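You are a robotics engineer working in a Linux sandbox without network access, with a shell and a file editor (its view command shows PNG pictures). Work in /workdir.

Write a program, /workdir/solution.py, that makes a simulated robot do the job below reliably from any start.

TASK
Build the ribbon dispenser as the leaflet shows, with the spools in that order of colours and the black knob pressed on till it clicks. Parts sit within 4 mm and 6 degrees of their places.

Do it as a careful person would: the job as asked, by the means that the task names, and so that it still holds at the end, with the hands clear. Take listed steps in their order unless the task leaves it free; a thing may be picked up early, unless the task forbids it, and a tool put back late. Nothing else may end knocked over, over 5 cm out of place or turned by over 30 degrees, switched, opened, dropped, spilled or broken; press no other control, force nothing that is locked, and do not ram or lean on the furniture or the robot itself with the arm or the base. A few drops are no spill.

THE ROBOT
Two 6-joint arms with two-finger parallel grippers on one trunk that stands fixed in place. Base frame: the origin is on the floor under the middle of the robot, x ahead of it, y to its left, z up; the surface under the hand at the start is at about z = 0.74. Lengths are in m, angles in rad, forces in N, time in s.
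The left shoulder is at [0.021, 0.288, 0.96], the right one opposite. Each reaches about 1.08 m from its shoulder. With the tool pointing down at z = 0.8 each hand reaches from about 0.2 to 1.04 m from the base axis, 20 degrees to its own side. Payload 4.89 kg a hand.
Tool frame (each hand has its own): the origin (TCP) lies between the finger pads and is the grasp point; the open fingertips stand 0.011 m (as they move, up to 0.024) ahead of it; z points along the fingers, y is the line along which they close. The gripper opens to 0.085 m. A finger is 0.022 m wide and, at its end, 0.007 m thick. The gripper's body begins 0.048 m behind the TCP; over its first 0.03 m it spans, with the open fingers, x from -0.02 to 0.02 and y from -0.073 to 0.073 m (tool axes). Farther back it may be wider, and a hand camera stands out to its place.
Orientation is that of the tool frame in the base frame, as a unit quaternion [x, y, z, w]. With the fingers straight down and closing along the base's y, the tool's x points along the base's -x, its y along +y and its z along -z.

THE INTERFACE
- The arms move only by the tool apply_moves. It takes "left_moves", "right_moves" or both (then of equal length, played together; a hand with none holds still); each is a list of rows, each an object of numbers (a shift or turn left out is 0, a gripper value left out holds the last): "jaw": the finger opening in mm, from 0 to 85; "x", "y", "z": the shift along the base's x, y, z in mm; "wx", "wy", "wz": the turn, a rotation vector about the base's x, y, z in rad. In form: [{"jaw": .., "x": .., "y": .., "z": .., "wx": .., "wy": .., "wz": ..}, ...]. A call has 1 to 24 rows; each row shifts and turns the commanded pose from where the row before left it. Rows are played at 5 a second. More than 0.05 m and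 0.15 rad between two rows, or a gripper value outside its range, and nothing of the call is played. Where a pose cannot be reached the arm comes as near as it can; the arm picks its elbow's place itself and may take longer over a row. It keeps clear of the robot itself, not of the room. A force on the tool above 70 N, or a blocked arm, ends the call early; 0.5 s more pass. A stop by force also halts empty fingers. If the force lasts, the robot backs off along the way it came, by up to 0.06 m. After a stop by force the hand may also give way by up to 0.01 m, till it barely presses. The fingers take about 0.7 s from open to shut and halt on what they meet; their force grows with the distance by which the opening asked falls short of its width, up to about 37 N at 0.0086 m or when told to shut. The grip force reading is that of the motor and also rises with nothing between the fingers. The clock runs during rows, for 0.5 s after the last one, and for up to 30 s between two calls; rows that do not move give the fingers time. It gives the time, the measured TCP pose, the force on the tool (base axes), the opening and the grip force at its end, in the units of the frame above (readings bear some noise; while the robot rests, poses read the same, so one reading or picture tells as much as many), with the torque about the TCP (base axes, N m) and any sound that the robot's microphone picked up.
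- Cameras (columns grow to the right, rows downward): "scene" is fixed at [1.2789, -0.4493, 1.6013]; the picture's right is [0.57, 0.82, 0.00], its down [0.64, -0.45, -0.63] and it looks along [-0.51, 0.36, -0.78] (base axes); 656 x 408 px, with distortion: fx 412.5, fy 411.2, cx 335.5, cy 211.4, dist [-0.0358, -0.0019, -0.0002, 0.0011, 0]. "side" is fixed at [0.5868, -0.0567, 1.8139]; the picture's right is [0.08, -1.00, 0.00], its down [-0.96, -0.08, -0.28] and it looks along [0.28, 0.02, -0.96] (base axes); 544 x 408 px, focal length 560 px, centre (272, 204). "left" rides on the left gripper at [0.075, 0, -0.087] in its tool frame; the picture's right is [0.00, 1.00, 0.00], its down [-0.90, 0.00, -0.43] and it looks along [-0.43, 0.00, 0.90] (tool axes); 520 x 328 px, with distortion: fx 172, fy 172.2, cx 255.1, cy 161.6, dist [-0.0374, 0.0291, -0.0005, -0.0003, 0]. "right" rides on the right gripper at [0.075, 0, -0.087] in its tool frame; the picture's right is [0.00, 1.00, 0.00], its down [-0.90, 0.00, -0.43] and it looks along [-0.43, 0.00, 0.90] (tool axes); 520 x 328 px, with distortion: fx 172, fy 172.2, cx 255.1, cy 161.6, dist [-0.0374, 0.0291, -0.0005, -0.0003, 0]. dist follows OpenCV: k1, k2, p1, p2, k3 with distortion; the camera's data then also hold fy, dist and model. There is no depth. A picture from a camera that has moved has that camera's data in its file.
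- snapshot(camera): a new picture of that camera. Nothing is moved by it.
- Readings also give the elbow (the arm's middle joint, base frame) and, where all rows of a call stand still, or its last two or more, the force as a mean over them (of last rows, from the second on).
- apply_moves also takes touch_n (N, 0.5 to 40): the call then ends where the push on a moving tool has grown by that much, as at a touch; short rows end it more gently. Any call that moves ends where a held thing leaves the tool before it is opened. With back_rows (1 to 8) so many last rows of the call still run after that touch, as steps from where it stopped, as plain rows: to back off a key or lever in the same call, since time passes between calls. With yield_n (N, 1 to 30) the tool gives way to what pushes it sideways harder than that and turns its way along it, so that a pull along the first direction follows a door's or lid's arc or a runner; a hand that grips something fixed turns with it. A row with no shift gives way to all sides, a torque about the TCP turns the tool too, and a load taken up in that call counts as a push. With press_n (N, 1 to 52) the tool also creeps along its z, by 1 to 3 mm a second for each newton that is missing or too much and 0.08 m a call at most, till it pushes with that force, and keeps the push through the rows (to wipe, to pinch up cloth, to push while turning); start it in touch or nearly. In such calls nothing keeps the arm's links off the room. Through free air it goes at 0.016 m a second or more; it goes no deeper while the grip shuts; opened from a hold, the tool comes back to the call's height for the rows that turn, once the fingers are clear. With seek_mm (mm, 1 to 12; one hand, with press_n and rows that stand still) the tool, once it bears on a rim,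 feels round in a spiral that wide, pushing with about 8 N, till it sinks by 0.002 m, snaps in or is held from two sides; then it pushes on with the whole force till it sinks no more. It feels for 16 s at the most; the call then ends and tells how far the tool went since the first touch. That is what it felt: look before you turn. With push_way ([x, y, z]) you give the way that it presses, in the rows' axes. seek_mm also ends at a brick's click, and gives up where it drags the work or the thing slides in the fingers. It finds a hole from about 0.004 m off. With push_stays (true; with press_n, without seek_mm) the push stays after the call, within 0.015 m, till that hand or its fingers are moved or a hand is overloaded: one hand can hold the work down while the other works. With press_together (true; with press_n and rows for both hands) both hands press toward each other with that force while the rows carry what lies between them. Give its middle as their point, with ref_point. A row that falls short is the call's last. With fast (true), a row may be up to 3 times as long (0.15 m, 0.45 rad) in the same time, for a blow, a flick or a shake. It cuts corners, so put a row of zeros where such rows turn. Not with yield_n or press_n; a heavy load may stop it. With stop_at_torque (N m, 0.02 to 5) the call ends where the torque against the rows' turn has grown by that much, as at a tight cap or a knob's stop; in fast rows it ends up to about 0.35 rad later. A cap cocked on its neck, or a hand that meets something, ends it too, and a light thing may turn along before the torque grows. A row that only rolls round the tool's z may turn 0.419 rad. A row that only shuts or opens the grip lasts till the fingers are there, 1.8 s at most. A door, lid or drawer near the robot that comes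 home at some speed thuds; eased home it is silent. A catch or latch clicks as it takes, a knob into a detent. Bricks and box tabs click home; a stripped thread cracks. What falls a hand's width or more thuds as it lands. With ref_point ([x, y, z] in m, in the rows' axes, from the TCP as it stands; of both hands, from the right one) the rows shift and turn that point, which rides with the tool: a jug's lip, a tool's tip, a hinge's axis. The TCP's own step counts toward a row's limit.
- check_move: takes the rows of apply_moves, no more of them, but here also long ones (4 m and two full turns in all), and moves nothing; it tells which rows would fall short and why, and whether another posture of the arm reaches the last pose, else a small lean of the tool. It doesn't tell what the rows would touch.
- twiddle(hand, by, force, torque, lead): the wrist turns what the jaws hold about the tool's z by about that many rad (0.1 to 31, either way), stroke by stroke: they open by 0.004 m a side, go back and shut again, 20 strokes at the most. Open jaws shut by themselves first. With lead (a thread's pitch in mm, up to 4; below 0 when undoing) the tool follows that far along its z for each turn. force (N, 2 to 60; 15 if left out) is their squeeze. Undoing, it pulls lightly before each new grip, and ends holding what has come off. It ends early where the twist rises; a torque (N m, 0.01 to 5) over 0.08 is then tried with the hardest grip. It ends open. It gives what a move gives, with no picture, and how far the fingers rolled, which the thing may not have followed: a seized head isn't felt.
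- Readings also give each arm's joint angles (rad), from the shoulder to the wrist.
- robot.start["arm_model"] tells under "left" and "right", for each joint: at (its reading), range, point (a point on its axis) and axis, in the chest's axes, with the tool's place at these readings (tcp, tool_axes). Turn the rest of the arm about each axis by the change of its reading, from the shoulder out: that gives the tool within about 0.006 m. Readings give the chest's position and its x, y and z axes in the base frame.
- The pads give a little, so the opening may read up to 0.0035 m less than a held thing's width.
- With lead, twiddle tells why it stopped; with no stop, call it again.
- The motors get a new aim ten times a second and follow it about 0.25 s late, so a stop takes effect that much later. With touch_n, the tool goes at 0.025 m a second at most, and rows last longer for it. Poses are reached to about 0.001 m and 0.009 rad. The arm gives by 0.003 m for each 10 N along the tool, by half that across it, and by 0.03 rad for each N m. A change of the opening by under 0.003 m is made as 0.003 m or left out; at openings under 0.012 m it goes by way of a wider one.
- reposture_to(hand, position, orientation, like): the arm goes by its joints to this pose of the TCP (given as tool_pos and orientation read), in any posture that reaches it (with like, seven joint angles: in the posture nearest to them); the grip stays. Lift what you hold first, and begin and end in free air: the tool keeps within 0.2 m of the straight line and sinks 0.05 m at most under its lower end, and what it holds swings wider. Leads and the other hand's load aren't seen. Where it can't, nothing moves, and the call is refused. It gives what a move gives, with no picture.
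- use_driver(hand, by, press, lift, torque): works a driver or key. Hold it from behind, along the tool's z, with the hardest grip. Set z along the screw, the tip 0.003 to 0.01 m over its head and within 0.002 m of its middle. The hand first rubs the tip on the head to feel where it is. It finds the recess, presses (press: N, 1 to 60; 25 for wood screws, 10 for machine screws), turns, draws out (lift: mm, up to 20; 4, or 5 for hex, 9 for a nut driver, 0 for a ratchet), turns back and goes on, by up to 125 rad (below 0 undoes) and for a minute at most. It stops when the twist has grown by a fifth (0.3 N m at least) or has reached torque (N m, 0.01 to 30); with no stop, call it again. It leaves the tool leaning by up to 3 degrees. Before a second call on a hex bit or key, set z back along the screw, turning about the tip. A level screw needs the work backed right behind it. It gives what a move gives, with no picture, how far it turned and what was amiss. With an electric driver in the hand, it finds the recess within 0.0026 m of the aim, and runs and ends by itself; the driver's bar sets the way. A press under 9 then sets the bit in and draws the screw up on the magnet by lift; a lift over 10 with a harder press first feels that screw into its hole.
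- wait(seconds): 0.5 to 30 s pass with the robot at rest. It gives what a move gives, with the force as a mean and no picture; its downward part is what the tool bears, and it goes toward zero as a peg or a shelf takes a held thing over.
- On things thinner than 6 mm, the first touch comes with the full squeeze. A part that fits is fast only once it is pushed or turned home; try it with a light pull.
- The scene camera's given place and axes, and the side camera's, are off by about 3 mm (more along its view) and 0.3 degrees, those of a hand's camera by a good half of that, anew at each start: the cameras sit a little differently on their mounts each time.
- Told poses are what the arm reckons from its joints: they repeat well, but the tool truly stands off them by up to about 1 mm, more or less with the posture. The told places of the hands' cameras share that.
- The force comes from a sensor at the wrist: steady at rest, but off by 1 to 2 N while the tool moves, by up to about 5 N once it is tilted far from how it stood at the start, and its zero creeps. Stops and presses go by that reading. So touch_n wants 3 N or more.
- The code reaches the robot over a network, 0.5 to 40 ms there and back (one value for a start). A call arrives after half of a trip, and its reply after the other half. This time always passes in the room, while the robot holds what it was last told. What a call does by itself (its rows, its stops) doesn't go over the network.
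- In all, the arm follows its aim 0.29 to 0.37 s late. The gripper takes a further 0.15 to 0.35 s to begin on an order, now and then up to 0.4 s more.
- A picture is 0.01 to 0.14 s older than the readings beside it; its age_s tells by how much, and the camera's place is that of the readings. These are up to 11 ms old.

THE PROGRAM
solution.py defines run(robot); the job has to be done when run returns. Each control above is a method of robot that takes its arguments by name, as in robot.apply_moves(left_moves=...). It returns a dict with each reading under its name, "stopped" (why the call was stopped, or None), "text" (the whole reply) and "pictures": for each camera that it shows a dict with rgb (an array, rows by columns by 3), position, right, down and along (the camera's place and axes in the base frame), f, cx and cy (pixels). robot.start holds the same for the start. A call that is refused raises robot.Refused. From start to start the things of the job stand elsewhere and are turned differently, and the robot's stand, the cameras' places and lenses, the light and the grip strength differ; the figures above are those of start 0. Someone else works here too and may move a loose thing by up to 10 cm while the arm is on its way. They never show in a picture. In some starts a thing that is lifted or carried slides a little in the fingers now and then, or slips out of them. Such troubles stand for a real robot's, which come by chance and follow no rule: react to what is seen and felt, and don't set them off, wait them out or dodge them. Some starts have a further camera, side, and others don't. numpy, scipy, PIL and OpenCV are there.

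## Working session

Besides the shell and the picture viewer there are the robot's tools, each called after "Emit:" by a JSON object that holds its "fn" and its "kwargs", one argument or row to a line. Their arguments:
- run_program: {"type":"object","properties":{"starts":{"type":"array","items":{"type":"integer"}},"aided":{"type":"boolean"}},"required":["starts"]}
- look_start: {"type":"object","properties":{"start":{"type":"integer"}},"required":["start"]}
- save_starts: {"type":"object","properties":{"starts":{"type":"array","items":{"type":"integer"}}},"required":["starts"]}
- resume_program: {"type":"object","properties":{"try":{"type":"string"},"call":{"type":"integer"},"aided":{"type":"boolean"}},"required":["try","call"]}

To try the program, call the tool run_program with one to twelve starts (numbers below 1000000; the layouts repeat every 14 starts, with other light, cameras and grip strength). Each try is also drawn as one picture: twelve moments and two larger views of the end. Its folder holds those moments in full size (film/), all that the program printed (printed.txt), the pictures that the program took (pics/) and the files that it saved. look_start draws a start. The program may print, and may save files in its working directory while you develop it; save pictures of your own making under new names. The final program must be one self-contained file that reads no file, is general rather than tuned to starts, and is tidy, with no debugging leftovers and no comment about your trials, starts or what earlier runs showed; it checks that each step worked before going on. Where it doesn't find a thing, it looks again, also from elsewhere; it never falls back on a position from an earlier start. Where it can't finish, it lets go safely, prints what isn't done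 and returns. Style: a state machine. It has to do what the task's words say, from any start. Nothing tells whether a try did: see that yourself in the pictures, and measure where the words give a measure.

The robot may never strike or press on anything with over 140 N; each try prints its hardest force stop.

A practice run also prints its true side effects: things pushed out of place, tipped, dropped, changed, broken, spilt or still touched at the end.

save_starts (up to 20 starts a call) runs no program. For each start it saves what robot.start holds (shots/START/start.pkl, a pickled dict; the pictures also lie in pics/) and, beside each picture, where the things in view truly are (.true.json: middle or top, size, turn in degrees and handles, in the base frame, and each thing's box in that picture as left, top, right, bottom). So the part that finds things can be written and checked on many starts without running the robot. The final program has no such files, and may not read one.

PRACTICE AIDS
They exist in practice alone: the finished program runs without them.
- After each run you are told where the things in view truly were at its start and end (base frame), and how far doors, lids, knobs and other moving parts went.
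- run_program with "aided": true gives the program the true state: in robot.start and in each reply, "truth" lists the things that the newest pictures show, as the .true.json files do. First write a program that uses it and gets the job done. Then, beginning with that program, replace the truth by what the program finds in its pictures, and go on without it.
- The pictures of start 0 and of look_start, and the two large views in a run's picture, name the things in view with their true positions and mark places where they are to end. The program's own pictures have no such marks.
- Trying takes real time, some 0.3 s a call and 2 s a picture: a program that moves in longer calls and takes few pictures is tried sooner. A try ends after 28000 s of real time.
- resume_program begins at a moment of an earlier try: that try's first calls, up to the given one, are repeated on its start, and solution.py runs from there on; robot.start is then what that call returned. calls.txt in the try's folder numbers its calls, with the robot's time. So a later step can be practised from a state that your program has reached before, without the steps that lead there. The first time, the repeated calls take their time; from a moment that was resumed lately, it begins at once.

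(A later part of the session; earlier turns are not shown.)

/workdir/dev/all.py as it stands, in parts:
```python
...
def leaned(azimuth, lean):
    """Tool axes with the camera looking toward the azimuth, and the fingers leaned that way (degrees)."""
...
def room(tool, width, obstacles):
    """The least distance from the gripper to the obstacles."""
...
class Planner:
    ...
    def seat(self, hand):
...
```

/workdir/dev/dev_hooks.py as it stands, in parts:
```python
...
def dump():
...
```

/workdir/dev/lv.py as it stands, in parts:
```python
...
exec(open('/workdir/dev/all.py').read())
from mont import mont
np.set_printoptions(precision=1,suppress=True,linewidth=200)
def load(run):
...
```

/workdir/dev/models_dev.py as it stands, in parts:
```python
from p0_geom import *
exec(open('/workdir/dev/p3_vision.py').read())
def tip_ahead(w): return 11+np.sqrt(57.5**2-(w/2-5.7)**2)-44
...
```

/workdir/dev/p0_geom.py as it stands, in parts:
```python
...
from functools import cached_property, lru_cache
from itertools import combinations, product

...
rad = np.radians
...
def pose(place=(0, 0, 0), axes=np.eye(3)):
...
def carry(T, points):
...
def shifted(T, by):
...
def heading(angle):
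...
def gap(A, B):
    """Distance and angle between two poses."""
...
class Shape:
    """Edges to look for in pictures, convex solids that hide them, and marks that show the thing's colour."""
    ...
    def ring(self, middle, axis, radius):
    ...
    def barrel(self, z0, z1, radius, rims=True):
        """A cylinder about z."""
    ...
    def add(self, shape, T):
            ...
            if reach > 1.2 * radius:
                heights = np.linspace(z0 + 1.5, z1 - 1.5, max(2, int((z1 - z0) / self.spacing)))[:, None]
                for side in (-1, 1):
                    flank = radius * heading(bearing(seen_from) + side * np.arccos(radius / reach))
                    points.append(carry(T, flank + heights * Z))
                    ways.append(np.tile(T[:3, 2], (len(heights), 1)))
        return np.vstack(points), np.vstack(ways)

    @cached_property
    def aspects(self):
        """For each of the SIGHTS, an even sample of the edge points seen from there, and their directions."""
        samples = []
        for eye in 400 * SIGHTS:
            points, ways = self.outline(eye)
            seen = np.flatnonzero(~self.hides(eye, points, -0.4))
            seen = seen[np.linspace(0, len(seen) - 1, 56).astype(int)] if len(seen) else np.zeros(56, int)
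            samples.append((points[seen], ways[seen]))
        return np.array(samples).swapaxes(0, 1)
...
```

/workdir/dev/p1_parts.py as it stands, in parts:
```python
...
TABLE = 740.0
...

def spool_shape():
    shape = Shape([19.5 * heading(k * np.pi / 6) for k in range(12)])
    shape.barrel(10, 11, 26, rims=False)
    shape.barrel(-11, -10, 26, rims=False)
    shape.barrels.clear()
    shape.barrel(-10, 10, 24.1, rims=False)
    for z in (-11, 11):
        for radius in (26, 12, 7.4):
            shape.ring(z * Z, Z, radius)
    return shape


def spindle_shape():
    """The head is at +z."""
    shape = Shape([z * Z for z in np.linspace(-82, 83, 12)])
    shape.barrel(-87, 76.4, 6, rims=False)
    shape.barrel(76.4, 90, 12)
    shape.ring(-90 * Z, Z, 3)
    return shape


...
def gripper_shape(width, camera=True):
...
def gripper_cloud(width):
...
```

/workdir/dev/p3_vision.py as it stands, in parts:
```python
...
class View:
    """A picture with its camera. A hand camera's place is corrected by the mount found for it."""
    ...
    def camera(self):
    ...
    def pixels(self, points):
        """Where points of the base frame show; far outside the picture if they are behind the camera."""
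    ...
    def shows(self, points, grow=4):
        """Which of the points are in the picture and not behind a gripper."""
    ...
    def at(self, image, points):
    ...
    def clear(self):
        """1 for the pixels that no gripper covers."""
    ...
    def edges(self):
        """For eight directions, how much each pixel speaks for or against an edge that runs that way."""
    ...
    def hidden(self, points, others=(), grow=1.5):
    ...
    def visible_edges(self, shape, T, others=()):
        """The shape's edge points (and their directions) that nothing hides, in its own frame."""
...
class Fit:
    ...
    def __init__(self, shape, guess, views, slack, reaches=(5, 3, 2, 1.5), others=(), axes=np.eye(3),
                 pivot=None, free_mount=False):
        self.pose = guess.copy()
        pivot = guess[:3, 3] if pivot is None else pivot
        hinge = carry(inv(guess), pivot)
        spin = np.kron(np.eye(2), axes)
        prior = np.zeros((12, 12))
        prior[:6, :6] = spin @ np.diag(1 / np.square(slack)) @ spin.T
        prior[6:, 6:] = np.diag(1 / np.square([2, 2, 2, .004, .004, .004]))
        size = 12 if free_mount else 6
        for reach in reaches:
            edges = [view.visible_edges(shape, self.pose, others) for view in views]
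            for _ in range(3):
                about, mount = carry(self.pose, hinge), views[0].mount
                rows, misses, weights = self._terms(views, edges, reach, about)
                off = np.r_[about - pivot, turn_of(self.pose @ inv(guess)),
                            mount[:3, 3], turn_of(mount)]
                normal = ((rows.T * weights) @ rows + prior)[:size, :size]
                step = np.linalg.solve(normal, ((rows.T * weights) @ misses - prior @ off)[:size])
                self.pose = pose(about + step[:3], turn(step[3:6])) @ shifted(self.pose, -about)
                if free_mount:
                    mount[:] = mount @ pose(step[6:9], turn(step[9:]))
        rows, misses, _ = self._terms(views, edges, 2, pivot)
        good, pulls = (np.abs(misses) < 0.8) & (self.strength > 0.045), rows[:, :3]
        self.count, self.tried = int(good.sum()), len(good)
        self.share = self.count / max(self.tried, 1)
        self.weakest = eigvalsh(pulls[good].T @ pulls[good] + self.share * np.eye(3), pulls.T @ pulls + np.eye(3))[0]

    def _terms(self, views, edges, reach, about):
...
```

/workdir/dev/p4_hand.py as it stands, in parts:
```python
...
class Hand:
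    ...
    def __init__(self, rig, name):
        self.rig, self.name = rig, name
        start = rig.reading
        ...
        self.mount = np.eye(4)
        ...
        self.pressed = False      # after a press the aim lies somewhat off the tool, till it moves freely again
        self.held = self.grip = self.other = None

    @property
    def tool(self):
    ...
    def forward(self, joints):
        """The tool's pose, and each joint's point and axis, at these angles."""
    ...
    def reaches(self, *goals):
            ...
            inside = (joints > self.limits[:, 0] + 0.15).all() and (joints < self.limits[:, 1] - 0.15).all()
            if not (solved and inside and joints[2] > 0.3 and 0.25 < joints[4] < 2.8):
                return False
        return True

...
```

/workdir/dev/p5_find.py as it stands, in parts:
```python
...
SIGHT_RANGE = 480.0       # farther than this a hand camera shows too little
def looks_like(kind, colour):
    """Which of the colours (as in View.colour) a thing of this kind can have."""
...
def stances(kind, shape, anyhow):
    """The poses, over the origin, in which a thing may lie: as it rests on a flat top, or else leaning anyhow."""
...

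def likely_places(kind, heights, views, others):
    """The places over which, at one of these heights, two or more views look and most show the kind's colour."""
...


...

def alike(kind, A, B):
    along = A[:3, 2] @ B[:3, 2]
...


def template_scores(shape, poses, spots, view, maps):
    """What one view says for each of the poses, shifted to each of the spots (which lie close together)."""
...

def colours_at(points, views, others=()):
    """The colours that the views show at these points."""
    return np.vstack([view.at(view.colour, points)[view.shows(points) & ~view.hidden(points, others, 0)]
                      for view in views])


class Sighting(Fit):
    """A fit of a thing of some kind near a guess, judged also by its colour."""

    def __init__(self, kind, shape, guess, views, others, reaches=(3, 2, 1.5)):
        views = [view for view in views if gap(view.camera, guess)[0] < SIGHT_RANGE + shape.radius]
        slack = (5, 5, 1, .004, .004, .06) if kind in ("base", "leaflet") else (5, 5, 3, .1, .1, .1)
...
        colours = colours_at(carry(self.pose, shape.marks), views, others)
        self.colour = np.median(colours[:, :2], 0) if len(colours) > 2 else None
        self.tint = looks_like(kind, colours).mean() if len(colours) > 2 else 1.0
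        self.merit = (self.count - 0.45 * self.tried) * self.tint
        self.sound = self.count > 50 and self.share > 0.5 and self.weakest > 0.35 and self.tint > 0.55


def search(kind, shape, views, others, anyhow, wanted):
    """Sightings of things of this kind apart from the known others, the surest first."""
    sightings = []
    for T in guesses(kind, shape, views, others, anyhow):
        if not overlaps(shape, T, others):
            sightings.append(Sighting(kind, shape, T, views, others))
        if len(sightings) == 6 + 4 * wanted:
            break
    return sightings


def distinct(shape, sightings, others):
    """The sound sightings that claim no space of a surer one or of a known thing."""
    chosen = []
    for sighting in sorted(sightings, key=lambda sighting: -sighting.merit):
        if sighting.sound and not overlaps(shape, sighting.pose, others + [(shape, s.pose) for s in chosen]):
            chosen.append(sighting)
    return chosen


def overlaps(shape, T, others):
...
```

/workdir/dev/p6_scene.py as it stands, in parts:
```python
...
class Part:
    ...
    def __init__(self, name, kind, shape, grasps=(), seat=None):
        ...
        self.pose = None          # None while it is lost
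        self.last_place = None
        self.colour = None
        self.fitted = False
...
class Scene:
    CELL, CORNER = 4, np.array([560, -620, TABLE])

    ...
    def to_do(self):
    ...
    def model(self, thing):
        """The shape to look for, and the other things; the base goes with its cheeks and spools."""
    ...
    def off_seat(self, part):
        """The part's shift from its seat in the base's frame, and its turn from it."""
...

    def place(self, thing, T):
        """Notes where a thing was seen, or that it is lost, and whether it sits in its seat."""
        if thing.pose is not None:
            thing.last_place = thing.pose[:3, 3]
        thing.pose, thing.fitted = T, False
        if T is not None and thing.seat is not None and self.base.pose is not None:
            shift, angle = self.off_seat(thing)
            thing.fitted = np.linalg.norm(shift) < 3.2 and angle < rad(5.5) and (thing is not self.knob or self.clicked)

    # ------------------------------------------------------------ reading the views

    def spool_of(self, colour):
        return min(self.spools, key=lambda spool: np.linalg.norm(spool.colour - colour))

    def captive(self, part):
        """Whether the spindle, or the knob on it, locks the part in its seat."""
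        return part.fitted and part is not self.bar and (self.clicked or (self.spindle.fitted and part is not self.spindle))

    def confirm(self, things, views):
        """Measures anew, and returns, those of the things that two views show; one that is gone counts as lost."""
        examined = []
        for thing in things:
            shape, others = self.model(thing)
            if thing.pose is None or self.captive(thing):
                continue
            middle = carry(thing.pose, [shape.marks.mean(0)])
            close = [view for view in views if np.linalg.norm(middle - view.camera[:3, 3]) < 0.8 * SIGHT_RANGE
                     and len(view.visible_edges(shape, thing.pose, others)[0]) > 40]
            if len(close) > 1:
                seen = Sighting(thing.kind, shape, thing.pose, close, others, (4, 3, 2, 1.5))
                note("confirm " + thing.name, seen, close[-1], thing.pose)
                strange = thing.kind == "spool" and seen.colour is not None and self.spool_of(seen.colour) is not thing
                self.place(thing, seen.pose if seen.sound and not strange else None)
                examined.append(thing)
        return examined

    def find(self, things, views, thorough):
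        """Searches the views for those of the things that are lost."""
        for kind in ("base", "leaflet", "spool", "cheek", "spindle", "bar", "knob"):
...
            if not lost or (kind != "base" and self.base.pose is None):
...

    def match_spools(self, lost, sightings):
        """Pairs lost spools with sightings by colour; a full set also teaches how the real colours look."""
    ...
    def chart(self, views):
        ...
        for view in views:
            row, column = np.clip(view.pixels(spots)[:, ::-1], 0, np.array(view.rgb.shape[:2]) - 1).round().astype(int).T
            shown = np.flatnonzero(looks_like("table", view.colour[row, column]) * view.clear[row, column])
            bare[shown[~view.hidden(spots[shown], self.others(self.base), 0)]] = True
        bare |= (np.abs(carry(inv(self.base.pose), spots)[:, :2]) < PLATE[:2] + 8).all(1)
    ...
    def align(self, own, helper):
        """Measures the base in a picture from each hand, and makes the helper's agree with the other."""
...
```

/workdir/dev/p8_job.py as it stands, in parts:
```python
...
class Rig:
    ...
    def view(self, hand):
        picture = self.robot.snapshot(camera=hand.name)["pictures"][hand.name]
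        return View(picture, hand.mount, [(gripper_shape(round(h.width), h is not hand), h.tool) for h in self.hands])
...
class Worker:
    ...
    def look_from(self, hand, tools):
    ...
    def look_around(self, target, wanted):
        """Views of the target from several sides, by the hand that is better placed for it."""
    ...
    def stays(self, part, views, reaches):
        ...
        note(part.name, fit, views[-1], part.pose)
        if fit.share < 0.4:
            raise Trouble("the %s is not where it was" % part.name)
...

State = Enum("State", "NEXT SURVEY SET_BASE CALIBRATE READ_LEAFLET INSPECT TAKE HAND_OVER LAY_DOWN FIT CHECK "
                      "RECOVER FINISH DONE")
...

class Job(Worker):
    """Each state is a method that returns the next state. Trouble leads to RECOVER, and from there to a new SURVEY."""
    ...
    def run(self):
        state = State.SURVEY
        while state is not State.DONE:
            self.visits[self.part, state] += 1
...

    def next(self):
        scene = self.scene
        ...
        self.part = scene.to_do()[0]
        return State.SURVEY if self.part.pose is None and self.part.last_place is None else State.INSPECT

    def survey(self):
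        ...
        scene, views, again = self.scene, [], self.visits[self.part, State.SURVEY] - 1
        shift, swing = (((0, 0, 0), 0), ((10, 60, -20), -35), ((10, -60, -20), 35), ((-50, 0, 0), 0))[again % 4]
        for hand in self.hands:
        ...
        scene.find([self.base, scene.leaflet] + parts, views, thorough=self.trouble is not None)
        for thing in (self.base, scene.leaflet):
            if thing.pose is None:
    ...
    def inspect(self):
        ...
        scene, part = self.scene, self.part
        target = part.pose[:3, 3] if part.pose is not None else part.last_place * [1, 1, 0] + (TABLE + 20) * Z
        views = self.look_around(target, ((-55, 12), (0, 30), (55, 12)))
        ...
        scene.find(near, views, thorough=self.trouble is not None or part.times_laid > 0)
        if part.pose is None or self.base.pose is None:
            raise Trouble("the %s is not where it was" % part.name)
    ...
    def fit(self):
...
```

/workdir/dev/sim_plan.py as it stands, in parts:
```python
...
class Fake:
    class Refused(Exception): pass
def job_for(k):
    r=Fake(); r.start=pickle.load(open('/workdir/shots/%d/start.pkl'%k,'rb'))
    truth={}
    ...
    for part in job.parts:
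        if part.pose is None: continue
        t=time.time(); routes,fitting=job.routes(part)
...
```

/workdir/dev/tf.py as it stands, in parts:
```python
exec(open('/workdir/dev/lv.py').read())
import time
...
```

View /workdir/v/a.png

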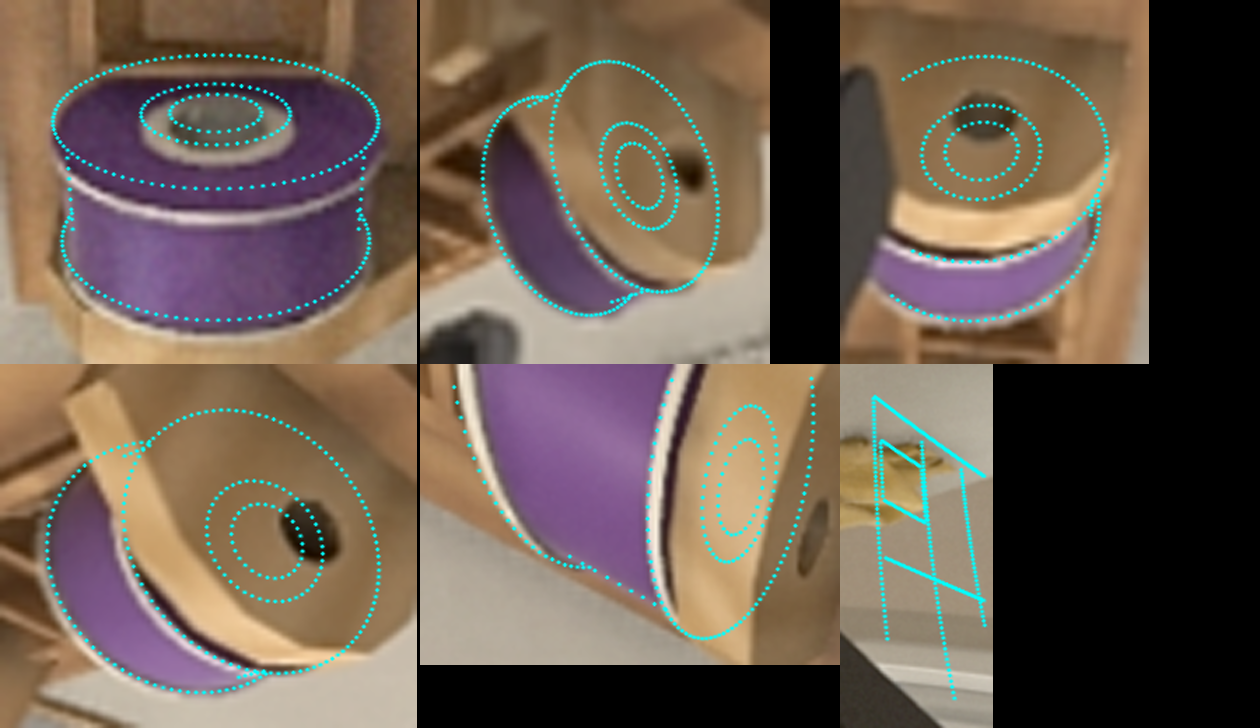

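```bash
cd /workdir/dev; python3 - <<'E'
def sub(f,*pairs):
    s=open(f).read()
    for a,b in pairs:
        assert a in s,(f,a)
        s=s.replace(a,b)
    open(f,'w').write(s)
def cut(f,a,b,new):
    s=open(f).read(); i=s.index(a); j=s.index(b,i) if b else len(s); open(f,'w').write(s[:i]+new+s[j:])
open('ed.py','w').write('''def sub(f,*pairs):
    s=open(f).read()
    for a,b in pairs:
        assert a in s,(f,a)
        s=s.replace(a,b)
    open(f,'w').write(s)
def cut(f,a,b,new):
    s=open(f).read(); i=s.index(a); j=s.index(b,i) if b else len(s); open(f,'w').write(s[:i]+new+s[j:])
''')
cut('p1_parts.py','def spool_shape','def spindle_shape','''def spool_shape():
    shape = Shape([20.5 * heading(k * np.pi / 8) for k in range(16)])
    shape.barrel(9.3, 11, 26)
    shape.barrel(-11, -9.3, 26)
    shape.barrels.clear()
    shape.barrel(-9.3, 9.3, 24.1, rims=False)
    for z, radius in product((-11, 11), (12, 7.4)):
        shape.ring(z * Z, Z, radius)
    return shape


''')
sub('p3_vision.py',('''        self.share = self.count / max(self.tried, 1)
''','''        self.share = self.count / max(self.tried, 1)
        self.last_share = good[-len(edges[-1][0]):].mean() if len(edges[-1][0]) > 40 else self.share
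'''))
cut('p5_find.py','def likely_places','def alike','''def likely_places(kind, poses, shape, views, others):
    """The places over which, at the height of some pose, most of the views show the kind's colour."""
    step = 3 if kind in ("knob", "spindle", "bar") else 4
    places = np.array(list(product(range(*(900, 1300) if kind == "leaflet" else (570, 1150), step),
                                   range(-680, 600, step), (0,))), float)
    span, least = {"spool": (46, 0.3), "base": (30, 0.6), "leaflet": (30, 0.3)}.get(kind, (8, 0.7))
    tints = [cv2.blur(looks_like(kind, view.colour).astype(np.float32),
                      (int(span * view.focal[0] / (view.camera[2, 3] - TABLE)) | 1,) * 2) for view in views]
    likely = np.zeros(len(places), bool)
    for height in 8 * np.unique(((poses[:, 2, :3] @ shape.marks.mean(0) + poses[:, 2, 3]) / 8).round()):
        points, votes = places + height * Z, np.zeros((3, len(places)))
        for view, tint in zip(views, tints):
            looks = view.under(view.clear, points) * (np.linalg.norm(points - view.camera[:3, 3], axis=1) < SIGHT_RANGE)
            vote = looks * np.stack([view.under(tint, points) > least, looks, looks])
            tinted = np.flatnonzero(vote[0])
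            vote[:2, tinted[view.hidden(points[tinted], others, 0)]] = 0
            votes += vote
        likely |= (votes[0] > 0.6 * votes[1]) & (votes[2] > (kind != "leaflet"))
    return places[likely]


def guesses(kind, shape, views, poses, patches):
    """Tries all poses at all spots of the patches, and yields those that the nearest views favour most."""
    evidence = {view: np.concatenate([view.edges, np.float32([(3 * looks_like(kind, view.colour) - 2.4) * view.clear])]).ravel()
                for view in views}
    found, told = [], []
    for spots in patches:
        nearest = sorted(views, key=lambda view: np.linalg.norm(view.camera[:3, 3] - spots[0] - TABLE * Z))[:4]
        for batch in np.array_split(poses, 1 + len(poses) // 400):
            scores = sum(template_scores(shape, batch, spots, view, evidence[view]) for view in nearest)
            for k in np.argsort(-scores.max(0))[:12]:
                found.append((scores[:, k].max(), shifted(batch[k], spots[scores[:, k].argmax()])))
    for score, T in sorted(found, key=lambda entry: -entry[0]):
        if score > 0 and not any(alike(kind, T, other) for other in told):
            told.append(T)
            yield T


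''')
cut('p5_find.py','def colours_at','def distinct','''def colours_at(points, views, others=()):
    """The colours that the views show at these points."""
    return np.vstack([view.at(view.colour, points)[view.shows(points) & ~view.hidden(points, others)] for view in views])


class Sighting(Fit):
    """A fit of a thing of some kind near a guess, judged also by its colour."""

    def __init__(self, kind, shape, guess, views, others, reaches=(3, 2, 1.5)):
        views = [view for view in views if gap(view.camera, guess)[0] < SIGHT_RANGE + shape.radius] or views
        slack = (5, 5, 1, .004, .004, .06) if kind in ("base", "leaflet") else (5, 5, 3, .1, .1, .1)
        super().__init__(shape, guess, views, slack, reaches, others)
        colours = colours_at(carry(self.pose, shape.marks), views, others)
        fitting = looks_like(kind, colours)
        self.colour = np.median(colours[fitting, :2], 0) if fitting.any() else None
        self.tint = (fitting.sum() + 2) / (len(fitting) + 2)
        self.merit = (self.count - 0.4 * self.tried) * self.tint
        self.sound = self.count > 50 and self.share > 0.5 and self.weakest > 0.3 and self.tint > 0.5
        self.sure = self.sound and self.share > 0.75 and self.weakest > 0.4


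def search(kind, shape, views, others, count, around=None):
    """So many sightings of things of this kind apart from the known others: lying as usual, anywhere in the
    views, or leaning anyhow, around the places of the first few of some sightings."""
    poses = stances(kind, shape, around is not None)
    if around is None:
        places = likely_places(kind, poses, shape, views, others)
        patches = [places[(places // 40 == tile).all(1)] for tile in np.unique(places // 40, axis=0)]
    else:
        offsets, patches = np.array([(x, y, 0) for x, y in product(range(-24, 25, 4), repeat=2) if np.hypot(x, y) < 25]), []
        for sighting in around:
            middle = carry(sighting.pose, shape.marks.mean(0)) * [1, 1, 0]
            if sighting.tint > 0.4 and len(patches) < 3 and all(np.linalg.norm(p.mean(0) - middle) > 25 for p in patches):
                patches.append(middle + offsets)
    free = (T for T in guesses(kind, shape, views, poses, patches) if not overlaps(shape, T, others))
    return [Sighting(kind, shape, T, views, others) for T in islice(free, count)]


''')
sub('p0_geom.py',('import combinations, product','import combinations, islice, product'))
sub('p3_vision.py',('''    @cached_property
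    def colour(self):''','''    def under(self, image, points):
        """The pixels nearest to where the points show."""
        column, row = np.clip(self.pixels(points), 0, np.array(self.rgb.shape[1::-1]) - 1).round().astype(int).T
        return image[row, column]

    @cached_property
    def colour(self):'''))
cut('p6_scene.py','    def place(self','    def match_spools','''    def place(self, thing, T):
        """Notes where a thing was seen, or that it is lost, and whether it sits in its seat."""
        if thing.pose is not None:
            thing.last_pose = thing.pose
        thing.pose, thing.fitted = T, False
        if T is not None and thing.seat is not None and self.base.pose is not None:
            shift, angle = self.off_seat(thing)
            thing.fitted = np.linalg.norm(shift) < 4 and angle < rad(6) and (thing is not self.knob or self.clicked)

    def captive(self, part):
        """Whether the spindle, or the knob on it, locks the part in its seat."""
        return part.fitted and part is not self.bar and (self.clicked or (self.spindle.fitted and part is not self.spindle))

    # ------------------------------------------------------------ reading the views

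    def confirm(self, things, views):
        """Measures those of the things anew that two views show; one that is gone counts as lost."""
        sightings = {}
        for thing in things:
            shape, others = self.model(thing)
            guess = thing.last_pose if thing.pose is None else thing.pose
            if guess is None or self.captive(thing) or (thing.pose is None and overlaps(shape, guess, others)):
                continue
            middle = carry(guess, shape.marks.mean(0))
            close = [view for view in views if np.linalg.norm(middle - view.camera[:3, 3]) < 0.85 * SIGHT_RANGE
                     and len(view.visible_edges(shape, guess, others)[0]) > 40]
            if len(close) > 1:
                seen = sightings[thing] = Sighting(thing.kind, shape, guess, close, others, (4, 3, 2, 1.5))
                note("confirm " + thing.name, seen, close[-1], guess)
                self.place(thing, seen.pose if seen.sound else None)
        return sightings

    def find(self, things, views, closely=False):
        """Confirms the things and searches for the lost ones; closely, also for those whose fit leaves doubt."""
        confirmed = self.confirm(things, views)
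        for kind in ("base", "leaflet", "spool", "cheek", "spindle", "bar", "knob"):
            doubtful = [thing for thing, seen in confirmed.items()
                        if closely and thing.kind == kind and not thing.fitted and (kind == "knob" or not seen.sure)]
            for thing in doubtful:
                self.place(thing, None)
            lost = [thing for thing in things if thing.kind == kind and thing.pose is None and not thing.fitted]
            if not lost or (kind != "base" and self.base.pose is None):
                continue
            shape, others = self.model(lost[0])
            sightings = [confirmed[thing] for thing in doubtful if confirmed[thing].sound]
            sightings += search(kind, shape, views, others, 6 + 4 * len(lost))
            good = [seen for seen in distinct(shape, sightings, others) if seen.sure or not closely]
            if len(good) < len(lost) and kind not in ("base", "leaflet"):
                sightings += search(kind, shape, views, others, 14, [seen for seen in sightings if seen not in good])
            sightings = distinct(shape, sightings, others)
            for sighting in sightings[:len(lost) + 1]:
                note("  found " + kind, sighting, views[-1])
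            for thing, seen in self.match_spools(lost, sightings) if kind == "spool" else zip(lost, sightings):
                self.place(thing, seen.pose)

    def spool_of(self, colour):
        return min(self.spools, key=lambda spool: np.linalg.norm(spool.colour - colour))

''')
sub('p6_scene.py',("        self.last_place = None\n","        self.last_pose = None\n"),
("CELL, CORNER = 4, np.array([560, -620, TABLE])","CELL, CORNER = 4, np.array([560, -660, TABLE])"),
('''            row, column = np.clip(view.pixels(spots)[:, ::-1], 0, np.array(view.rgb.shape[:2]) - 1).round().astype(int).T
            shown = np.flatnonzero(looks_like("table", view.colour[row, column]) * view.clear[row, column])
''','''            shown = np.flatnonzero(looks_like("table", view.under(view.colour, spots)) * view.under(view.clear, spots))
'''))
open('p5_find.py','a').write('''

def table_end(view):
    """The y at which the table ends at the wall on the right: the top brightens there, and the floor begins."""
    ys, evidence = np.arange(-800, -480, 2), 0
    for xs, z, aside, channel in ((range(650, 800, 6), TABLE, 0, 2), (range(150, 380, 10), 0, -7, 0)):
        lines = [np.array([(x, y + aside, z) for x in xs], float) for y in ys]
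        profile = np.array([np.median(view.at(view.colour, line)[view.shows(line), channel])
                            if view.shows(line).sum() > 2 else np.nan for line in lines])
        evidence = evidence + np.nan_to_num(profile[6:] - profile[:-6]).clip(0, 0.25)
    return float(ys[3 + evidence.argmax()])
''')
sub('p4_hand.py',('''        self.held = self.grip = self.other = None
''','''        self.held = self.grip = self.other = None
        self.wall = -np.inf       # the y that no part of the arm may pass
'''),('''            if not (solved and inside and joints[2] > 0.3 and 0.25 < joints[4] < 2.8):
''','''            clear = min(self.forward(joints)[1][2:, 1].min() - 55, carry(goal, gripper_cloud(85))[:, 1].min()) > self.wall
            if not (solved and inside and clear and joints[2] > 0.3 and 0.25 < joints[4] < 2.8):
'''))
cut('p8_job.py','State = Enum','class Job','''State = Enum("State", "START NEXT SURVEY SET_BASE CALIBRATE READ_LEAFLET INSPECT TAKE HAND_OVER LAY_DOWN FIT CHECK "
                      "RECOVER FINISH DONE")

# Where the hands look over the table from: x, distance from the wall, z and lean.
SURVEY_POSES = {"left": ((740, 960, 960, 2), (880, 880, 940, 10), (750, 710, 960, 5)),
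                "right": ((740, 200, 960, 2), (900, 200, 940, 12), (860, 470, 930, 25), (740, 440, 960, 2))}


''')
sub('p8_job.py',("        state = State.SURVEY\n","        state = State.START\n"),
('''    def next(self):''','''    def start(self):
        self.right.wall = table_end(self.rig.view(self.right))
        note("wall", self.right.wall)
        return State.SURVEY

    def next(self):'''),("self.part.last_place is None","self.part.last_pose is None"))
cut('p8_job.py','        shift, swing = (((0','        for thing in (self.base, scene.leaflet)','''        shift, swing = (((0, 0, 0), 0), ((0, 70, -20), -35), ((-20, 20, -20), 35), ((-50, 110, 0), 0))[again % 4]
        for hand in self.hands:
            tools = [pose(np.add((x, self.right.wall + y, z), shift), leaned(swing, lean))
                     for x, y, z, lean in SURVEY_POSES[hand.name]]
            views += self.look_from(hand, [T for T in tools if hand.reaches(T) and room(T, 85, scene.others()) > 18])
        wanted = [self.base] + [scene.leaflet] * (scene.leaflet.pose is None)
        scene.find(wanted + scene.to_do() * (scene.spools[0].colour is not None), views)
''')
cut('p8_job.py','        target = part.pose[:3, 3] if','        if part.pose is None or self.base','''        target = part.pose[:3, 3] if part.pose is not None else part.last_pose[:3, 3] * [1, 1, 0] + (TABLE + 20) * Z
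        views = self.look_around(target, ((-55, 12), (0, 30), (55, 12)))
        scene.find([other for other in scene.to_do() if other is not part and other.pose is not None
                    and np.linalg.norm(other.pose[:3, 3] - target) < 110], views)
        scene.find([part], views, closely=True)
''')
sub('p8_job.py',("if part.pose is None or self.base.pose is None:","if part.pose is None:"),("        if fit.share < 0.4:","        if fit.last_share < 0.4:"),
('''        scene.find([other for other in scene.to_do() if other is not part and other.pose is not None
                    and np.linalg.norm(other.pose[:3, 3] - target) < 110], views)
        scene.find([part], views, closely=True)
''','''        neighbours = [other for other in scene.to_do() if other is not part and other.pose is not None
                      and np.linalg.norm(other.pose[:3, 3] - target) < 110]
        scene.confirm(neighbours, views)
        scene.find([part], views, closely=True)
        scene.find([other for other in neighbours if other.pose is None], views)
'''))
E
cat > e7.py <<'E'
class Enough(BaseException): pass
_note=note
def note(*a):
    _note(*a)
    if sum('TROUBLE' in n for n in NOTES)>LIMIT or time.process_time()>600: raise Enough()
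LIMIT=4
def run(robot):
    try: Job(robot).run()
    except Enough: print('dev limit')
    except Exception: print(traceback.format_exc()[-700:])
    finally: dump()
E
./mk.sh e7.py; cat > /tmp/a.py <<'E'
exec(open('/workdir/dev/sim_plan.py').read().split('def job_for')[0])
exec(open('/workdir/dev/lv.py').read().split("from mont")[1].split('\n',1)[1])
out=[]
for k in range(14):
    r=Fake(); r.start=S=pickle.load(open('/workdir/shots/%d/start.pkl'%k,'rb')); job=Job(r)
    out.append(table_end(View(S['pictures']['right'],None,[(gripper_shape(85,False),job.right.tool)])))
print(out)
V=load('009_start0'); sc=job.scene; sc.find([sc.base,sc.leaflet],V[:7]); print(NOTES); NOTES.clear()
for run in (3,6,11,12,1):
    V=load('009_start%d'%run); job=Job(r); sc=job.scene
    B=None
    for i,v in enumerate(V[:100]):
        for n,T,c in v.log.get('fits',[]):
            if n=='base': B=T
        N=[n for n,T,c in v.log.get('fits',[])]
        if 'confirm spool 1' in N and i>60 and [T for n,T,c in v.log['fits'] if n=='confirm spool 1'][0][2,3]>775:
            sc.base.pose=B
            for p in sc.cheeks+sc.spools[:1]: p.fitted=True
            W=V[i-1:i+1] if 'base' in N else V[i-2:i+1]
            if 'base' in N: sc.align(*W)
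            NOTES.clear(); sc.confirm(sc.spools[:1],W); print(run,len(W),[n[:100] for n in NOTES],sc.spools[0].fitted)
E
./py /tmp/a.py
```

```text
[-630.0, -576.0, -620.0, -676.0, -628.0, -578.0, -578.0, -582.0, -576.0, -626.0, -676.0, -632.0, -578.0, -676.0]
['0/13   found base s0.67 w0.50 t1.0 n3937 at [859.3 -36.7 758.2] v-1', '0/15   found leaflet s0.61 w0.36 t0.8 n937 at [1061.5  -61.7  739.6] v-1']
3 2 ['0/16 confirm spool 1 s0.87 w0.82 t0.8 n431 at [781.6 -46.  786.7] v-1 d [-0.7  0.8 -0.4] [ 0.1 -0.  '] True
3 3 ['0/16 confirm spool 1 s0.73 w0.51 t0.8 n279 at [781.3 -46.4 784.3] v-1 d [-1.7  0.9 -0.8] [ 2.3 -0.  '] True
3 3 ['0/16 confirm spool 1 s0.82 w0.68 t0.7 n311 at [781.5 -47.2 784.8] v-1 d [-1.5  0.2 -0.3] [-1.1  0.  '] True
3 3 ['0/16 confirm spool 1 s0.81 w0.73 t0.8 n303 at [781.1 -46.8 785. ] v-1 d [-1.9  0.5 -0.1] [-0.9  0.  '] True
3 3 ['0/16 confirm spool 1 s0.72 w0.48 t0.8 n271 at [781.2 -46.8 784.5] v-1 d [-1.9  0.5 -0.7] [ 1.9 -0.1 '] True
3 3 ['0/16 confirm spool 1 s0.80 w0.66 t0.8 n297 at [781.1 -46.7 785.1] v-1 d [-1.9  0.6 -0. ] [-0.9  0.  '] True
6 2 ['0/17 confirm spool 1 s0.79 w0.74 t0.8 n399 at [780.7  31.6 784.1] v-1 d [-0.7  0.3 -1.3] [-0.5  0.  '] True
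6 2 ['0/17 confirm spool 1 s0.60 w0.50 t0.8 n296 at [781.3  31.8 783.4] v-1 d [-0.8  0.6 -1.4] [-0.5 -0.  '] True
6 2 ['0/18 confirm spool 1 s0.65 w0.59 t0.8 n338 at [781.3  32.7 785.2] v-1 d [-0.3  0.5 -0.6] [0.6 0.  1.'] True
11 2 ['0/19 confirm spool 1 s0.81 w0.70 t0.7 n413 at [783.7  23.2 785.2] v-1 d [ 0.5  0.2 -0.5] [ 0.1 -0.  '] True
11 3 ['0/19 confirm spool 1 s0.80 w0.69 t0.9 n585 at [783.2  22.7 783.2] v-1 d [ 0.3  0.5 -1.3] [-0.2  0.3 '] True
11 2 ['0/20 confirm spool 1 s0.72 w0.67 t0.8 n389 at [783.3  23.2 784.2] v-1 d [ 0.5  0.3 -0.6] [ 1.4  0.  '] True
11 3 ['0/21 confirm spool 1 s0.73 w0.65 t0.8 n377 at [783.8  23.2 783.7] v-1 d [-0.1  0.  -1.2] [3.  0.  0.'] True
12 2 ['0/21 confirm spool 1 s0.81 w0.78 t0.8 n405 at [781.2  51.7 786.2] v-1 d [-0.4  0.7 -0.2] [-0.1  0.  '] True
1 2 ['0/23 confirm spool 1 s0.74 w0.67 t0.8 n337 at [783.8  64.2 784. ] v-1 d [ 0.6  1.5 -2.1] [-1.7  0.  '] True
1 3 ['0/24 confirm spool 1 s0.68 w0.51 t0.9 n494 at [783.4  64.  785.4] v-1 d [ 0.5  0.7 -1. ] [ 0.1 -1.7 '] True
1 2 ['0/25 confirm spool 1 s0.78 w0.71 t0.8 n417 at [783.6  62.6 785.8] v-1 d [-0.9 -0.5 -0.6] [0.2 0.  0.'] True
1 3 ['0/25 confirm spool 1 s0.64 w0.36 t0.8 n331 at [783.2  63.  784.8] v-1 d [-2.  -0.  -0.4] [ 1.2 -0.1 '] True
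```

```bash
cd /workdir && ls -la dev && wc -l dev/p*.py && cat dev/mk.sh dev/e7.py dev/dev_hooks.py
```

```text
total 292
drwxr-xr-x 3 agent agent  4096 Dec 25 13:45 .
drwxr-xr-x 9 agent agent  4096 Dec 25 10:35 ..
-rw-r--r-- 1 agent agent 91469 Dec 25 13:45 all.py
-rw-r--r-- 1 agent agent  2322 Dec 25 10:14 base.py
-rw-r--r-- 1 agent agent  2589 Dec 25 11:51 dev_hooks.py
-rw-r--r-- 1 agent agent  1240 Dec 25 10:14 e1.py
-rw-r--r-- 1 agent agent  1638 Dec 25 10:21 e2.py
-rw-r--r-- 1 agent agent  1246 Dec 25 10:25 e3.py
-rw-r--r-- 1 agent agent   919 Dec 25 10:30 e4.py
-rw-r--r-- 1 agent agent   431 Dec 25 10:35 e5.py
-rw-r--r-- 1 agent agent   902 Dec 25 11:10 e6.py
-rw-r--r-- 1 agent agent   331 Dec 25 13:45 e7.py
-rw-r--r-- 1 agent agent   264 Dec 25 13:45 ed.py
-rw-r--r-- 1 agent agent  2196 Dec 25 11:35 lv.py
-rwxr-xr-x 1 agent agent   134 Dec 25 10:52 mk.sh
-rw-r--r-- 1 agent agent  5892 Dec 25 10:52 models_dev.py
-rw-r--r-- 1 agent agent   451 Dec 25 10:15 mont.py
drwxr-xr-x 2 agent agent  4096 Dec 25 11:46 old
-rw-r--r-- 1 agent agent  7317 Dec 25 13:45 p0_geom.py
-rw-r--r-- 1 agent agent  6346 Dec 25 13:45 p1_parts.py
-rw-r--r-- 1 agent agent  3034 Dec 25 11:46 p2_grasps.py
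-rw-r--r-- 1 agent agent 10225 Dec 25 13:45 p3_vision.py
-rw-r--r-- 1 agent agent  7154 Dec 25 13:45 p4_hand.py
-rw-r--r-- 1 agent agent 10134 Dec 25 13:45 p5_find.py
-rw-r--r-- 1 agent agent 12421 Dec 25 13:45 p6_scene.py
-rw-r--r-- 1 agent agent 14206 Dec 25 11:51 p7_plan.py
-rw-r--r-- 1 agent agent 20614 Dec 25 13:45 p8_job.py
-rwxr-xr-x 1 agent agent    88 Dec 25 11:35 py
-rw-r--r-- 1 agent agent  1388 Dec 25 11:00 sim_plan.py
-rw-r--r-- 1 agent agent  1284 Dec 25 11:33 tf.py
-rw-r--r-- 1 agent agent  1358 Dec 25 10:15 vt.py
-rw-r--r-- 1 agent agent  2305 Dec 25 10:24 xb.py
  189 dev/p0_geom.py
  138 dev/p1_parts.py
   70 dev/p2_grasps.py
  175 dev/p3_vision.py
  151 dev/p4_hand.py
  178 dev/p5_find.py
  225 dev/p6_scene.py
  251 dev/p7_plan.py
  423 dev/p8_job.py
 1800 total
#!/bin/bash
cd /workdir/dev; for f in p[0-9]_*.py; do cat $f; echo; echo; done > all.py
cat all.py dev_hooks.py "$@" > ../solution.py
class Enough(BaseException): pass
_note=note
def note(*a):
    _note(*a)
    if sum('TROUBLE' in n for n in NOTES)>LIMIT or time.process_time()>600: raise Enough()
LIMIT=4
def run(robot):
    try: Job(robot).run()
    except Enough: print('dev limit')
    except Exception: print(traceback.format_exc()[-700:])
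    finally: dump()

# ---- development hooks
import pickle,time,traceback
np.set_printoptions(precision=1,suppress=True,linewidth=200)
LOG=[]; NOTES=[]; RIG=[]
def extra(reading): return [l for l in reading['text'].split('\n') if not l.startswith(('t:','left_','right_','chest','left joints','right joints'))]
def note(*a):
    out=['%.0f/%.0f'%(RIG[0].reading['t'],time.process_time())] if RIG else []
    fit=None
    for x in a:
        if isinstance(x,Fit): fit=x; out.append('s%.2f w%.2f%s n%d at %s'%(x.share,x.weakest,' t%.1f'%x.tint if hasattr(x,'tint') else '',x.count,x.pose[:3,3]))
        elif isinstance(x,View):
            out.append('v%d'%getattr(x,'index',-1))
            if fit is not None and hasattr(x,'index'): LOG[x.index].setdefault('fits',[]).append((a[0],fit.pose,x.camera))
        elif isinstance(x,np.ndarray) and x.shape==(4,4) and fit is not None: out.append('d %s %s'%(fit.pose[:3,3]-x[:3,3],np.degrees(turn_of(fit.pose@inv(x)))))
        else: out.append(str(x))
    NOTES.append(' '.join(out))
    if a[0]=='TROUBLE': print(NOTES[-1][:110])
_view=Rig.view; _init=Rig.__init__
class Tap:
    def __init__(s,robot): s.r=robot; s.start=robot.start; s.Refused=robot.Refused; s.last=None
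    def __getattr__(s,k):
        f=getattr(s.r,k)
        def g(**a):
            s.last=f(**a)
            if k!='snapshot':
                e=extra(s.last)
                if e and not all('as much as was asked' in l for l in e): note('   !',[l[:150] for l in e])
            return s.last
        return g
def view_(s,hand):
    v=_view(s,hand); v.index=len(LOG); o=s.robot.last
    LOG.append(dict(tag='',cam=hand.name,pic=o['pictures'][hand.name],read={k:x for k,x in s.reading.items() if k not in('pictures','truth','arm_model')},truth=o.get('truth'),mount=v.mount.copy()))
    return v
def init_(s,robot): _init(s,Tap(robot)); RIG[:]=[s]
Rig.view=view_; Rig.__init__=init_
def dump():
    pickle.dump(LOG,open('log.pkl','wb')); open('notes.txt','w').write('\n'.join(NOTES)+'\n')
def from_truth(job,truth):
    ch=[]
    for t in truth:
        c=np.array(t['centre'])*1e3; n=t['name']; R=turn(Z*rad(t.get('yaw',0)))
        if n=='dispenser base': job.base.pose=pose((c[0],c[1],760),R)
        if 'spool' in n and 'board' not in n: [p for p in job.spools if p.name.split()[0]==n.split()[0]][0].pose=pose(c)
        if 'cheek' in n: ch.append(pose(c-19*Z,R))
        if n=='spindle': job.spindle.pose=pose(c,frame_zy(-R[:,1],Z))
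        if 'guide' in n: job.bar.pose=pose(c,frame_zy(R[:,1],Z))
        if 'knob' in n: job.knob.pose=pose(c)
    for p,T in zip(job.cheeks,ch): p.pose=T
```

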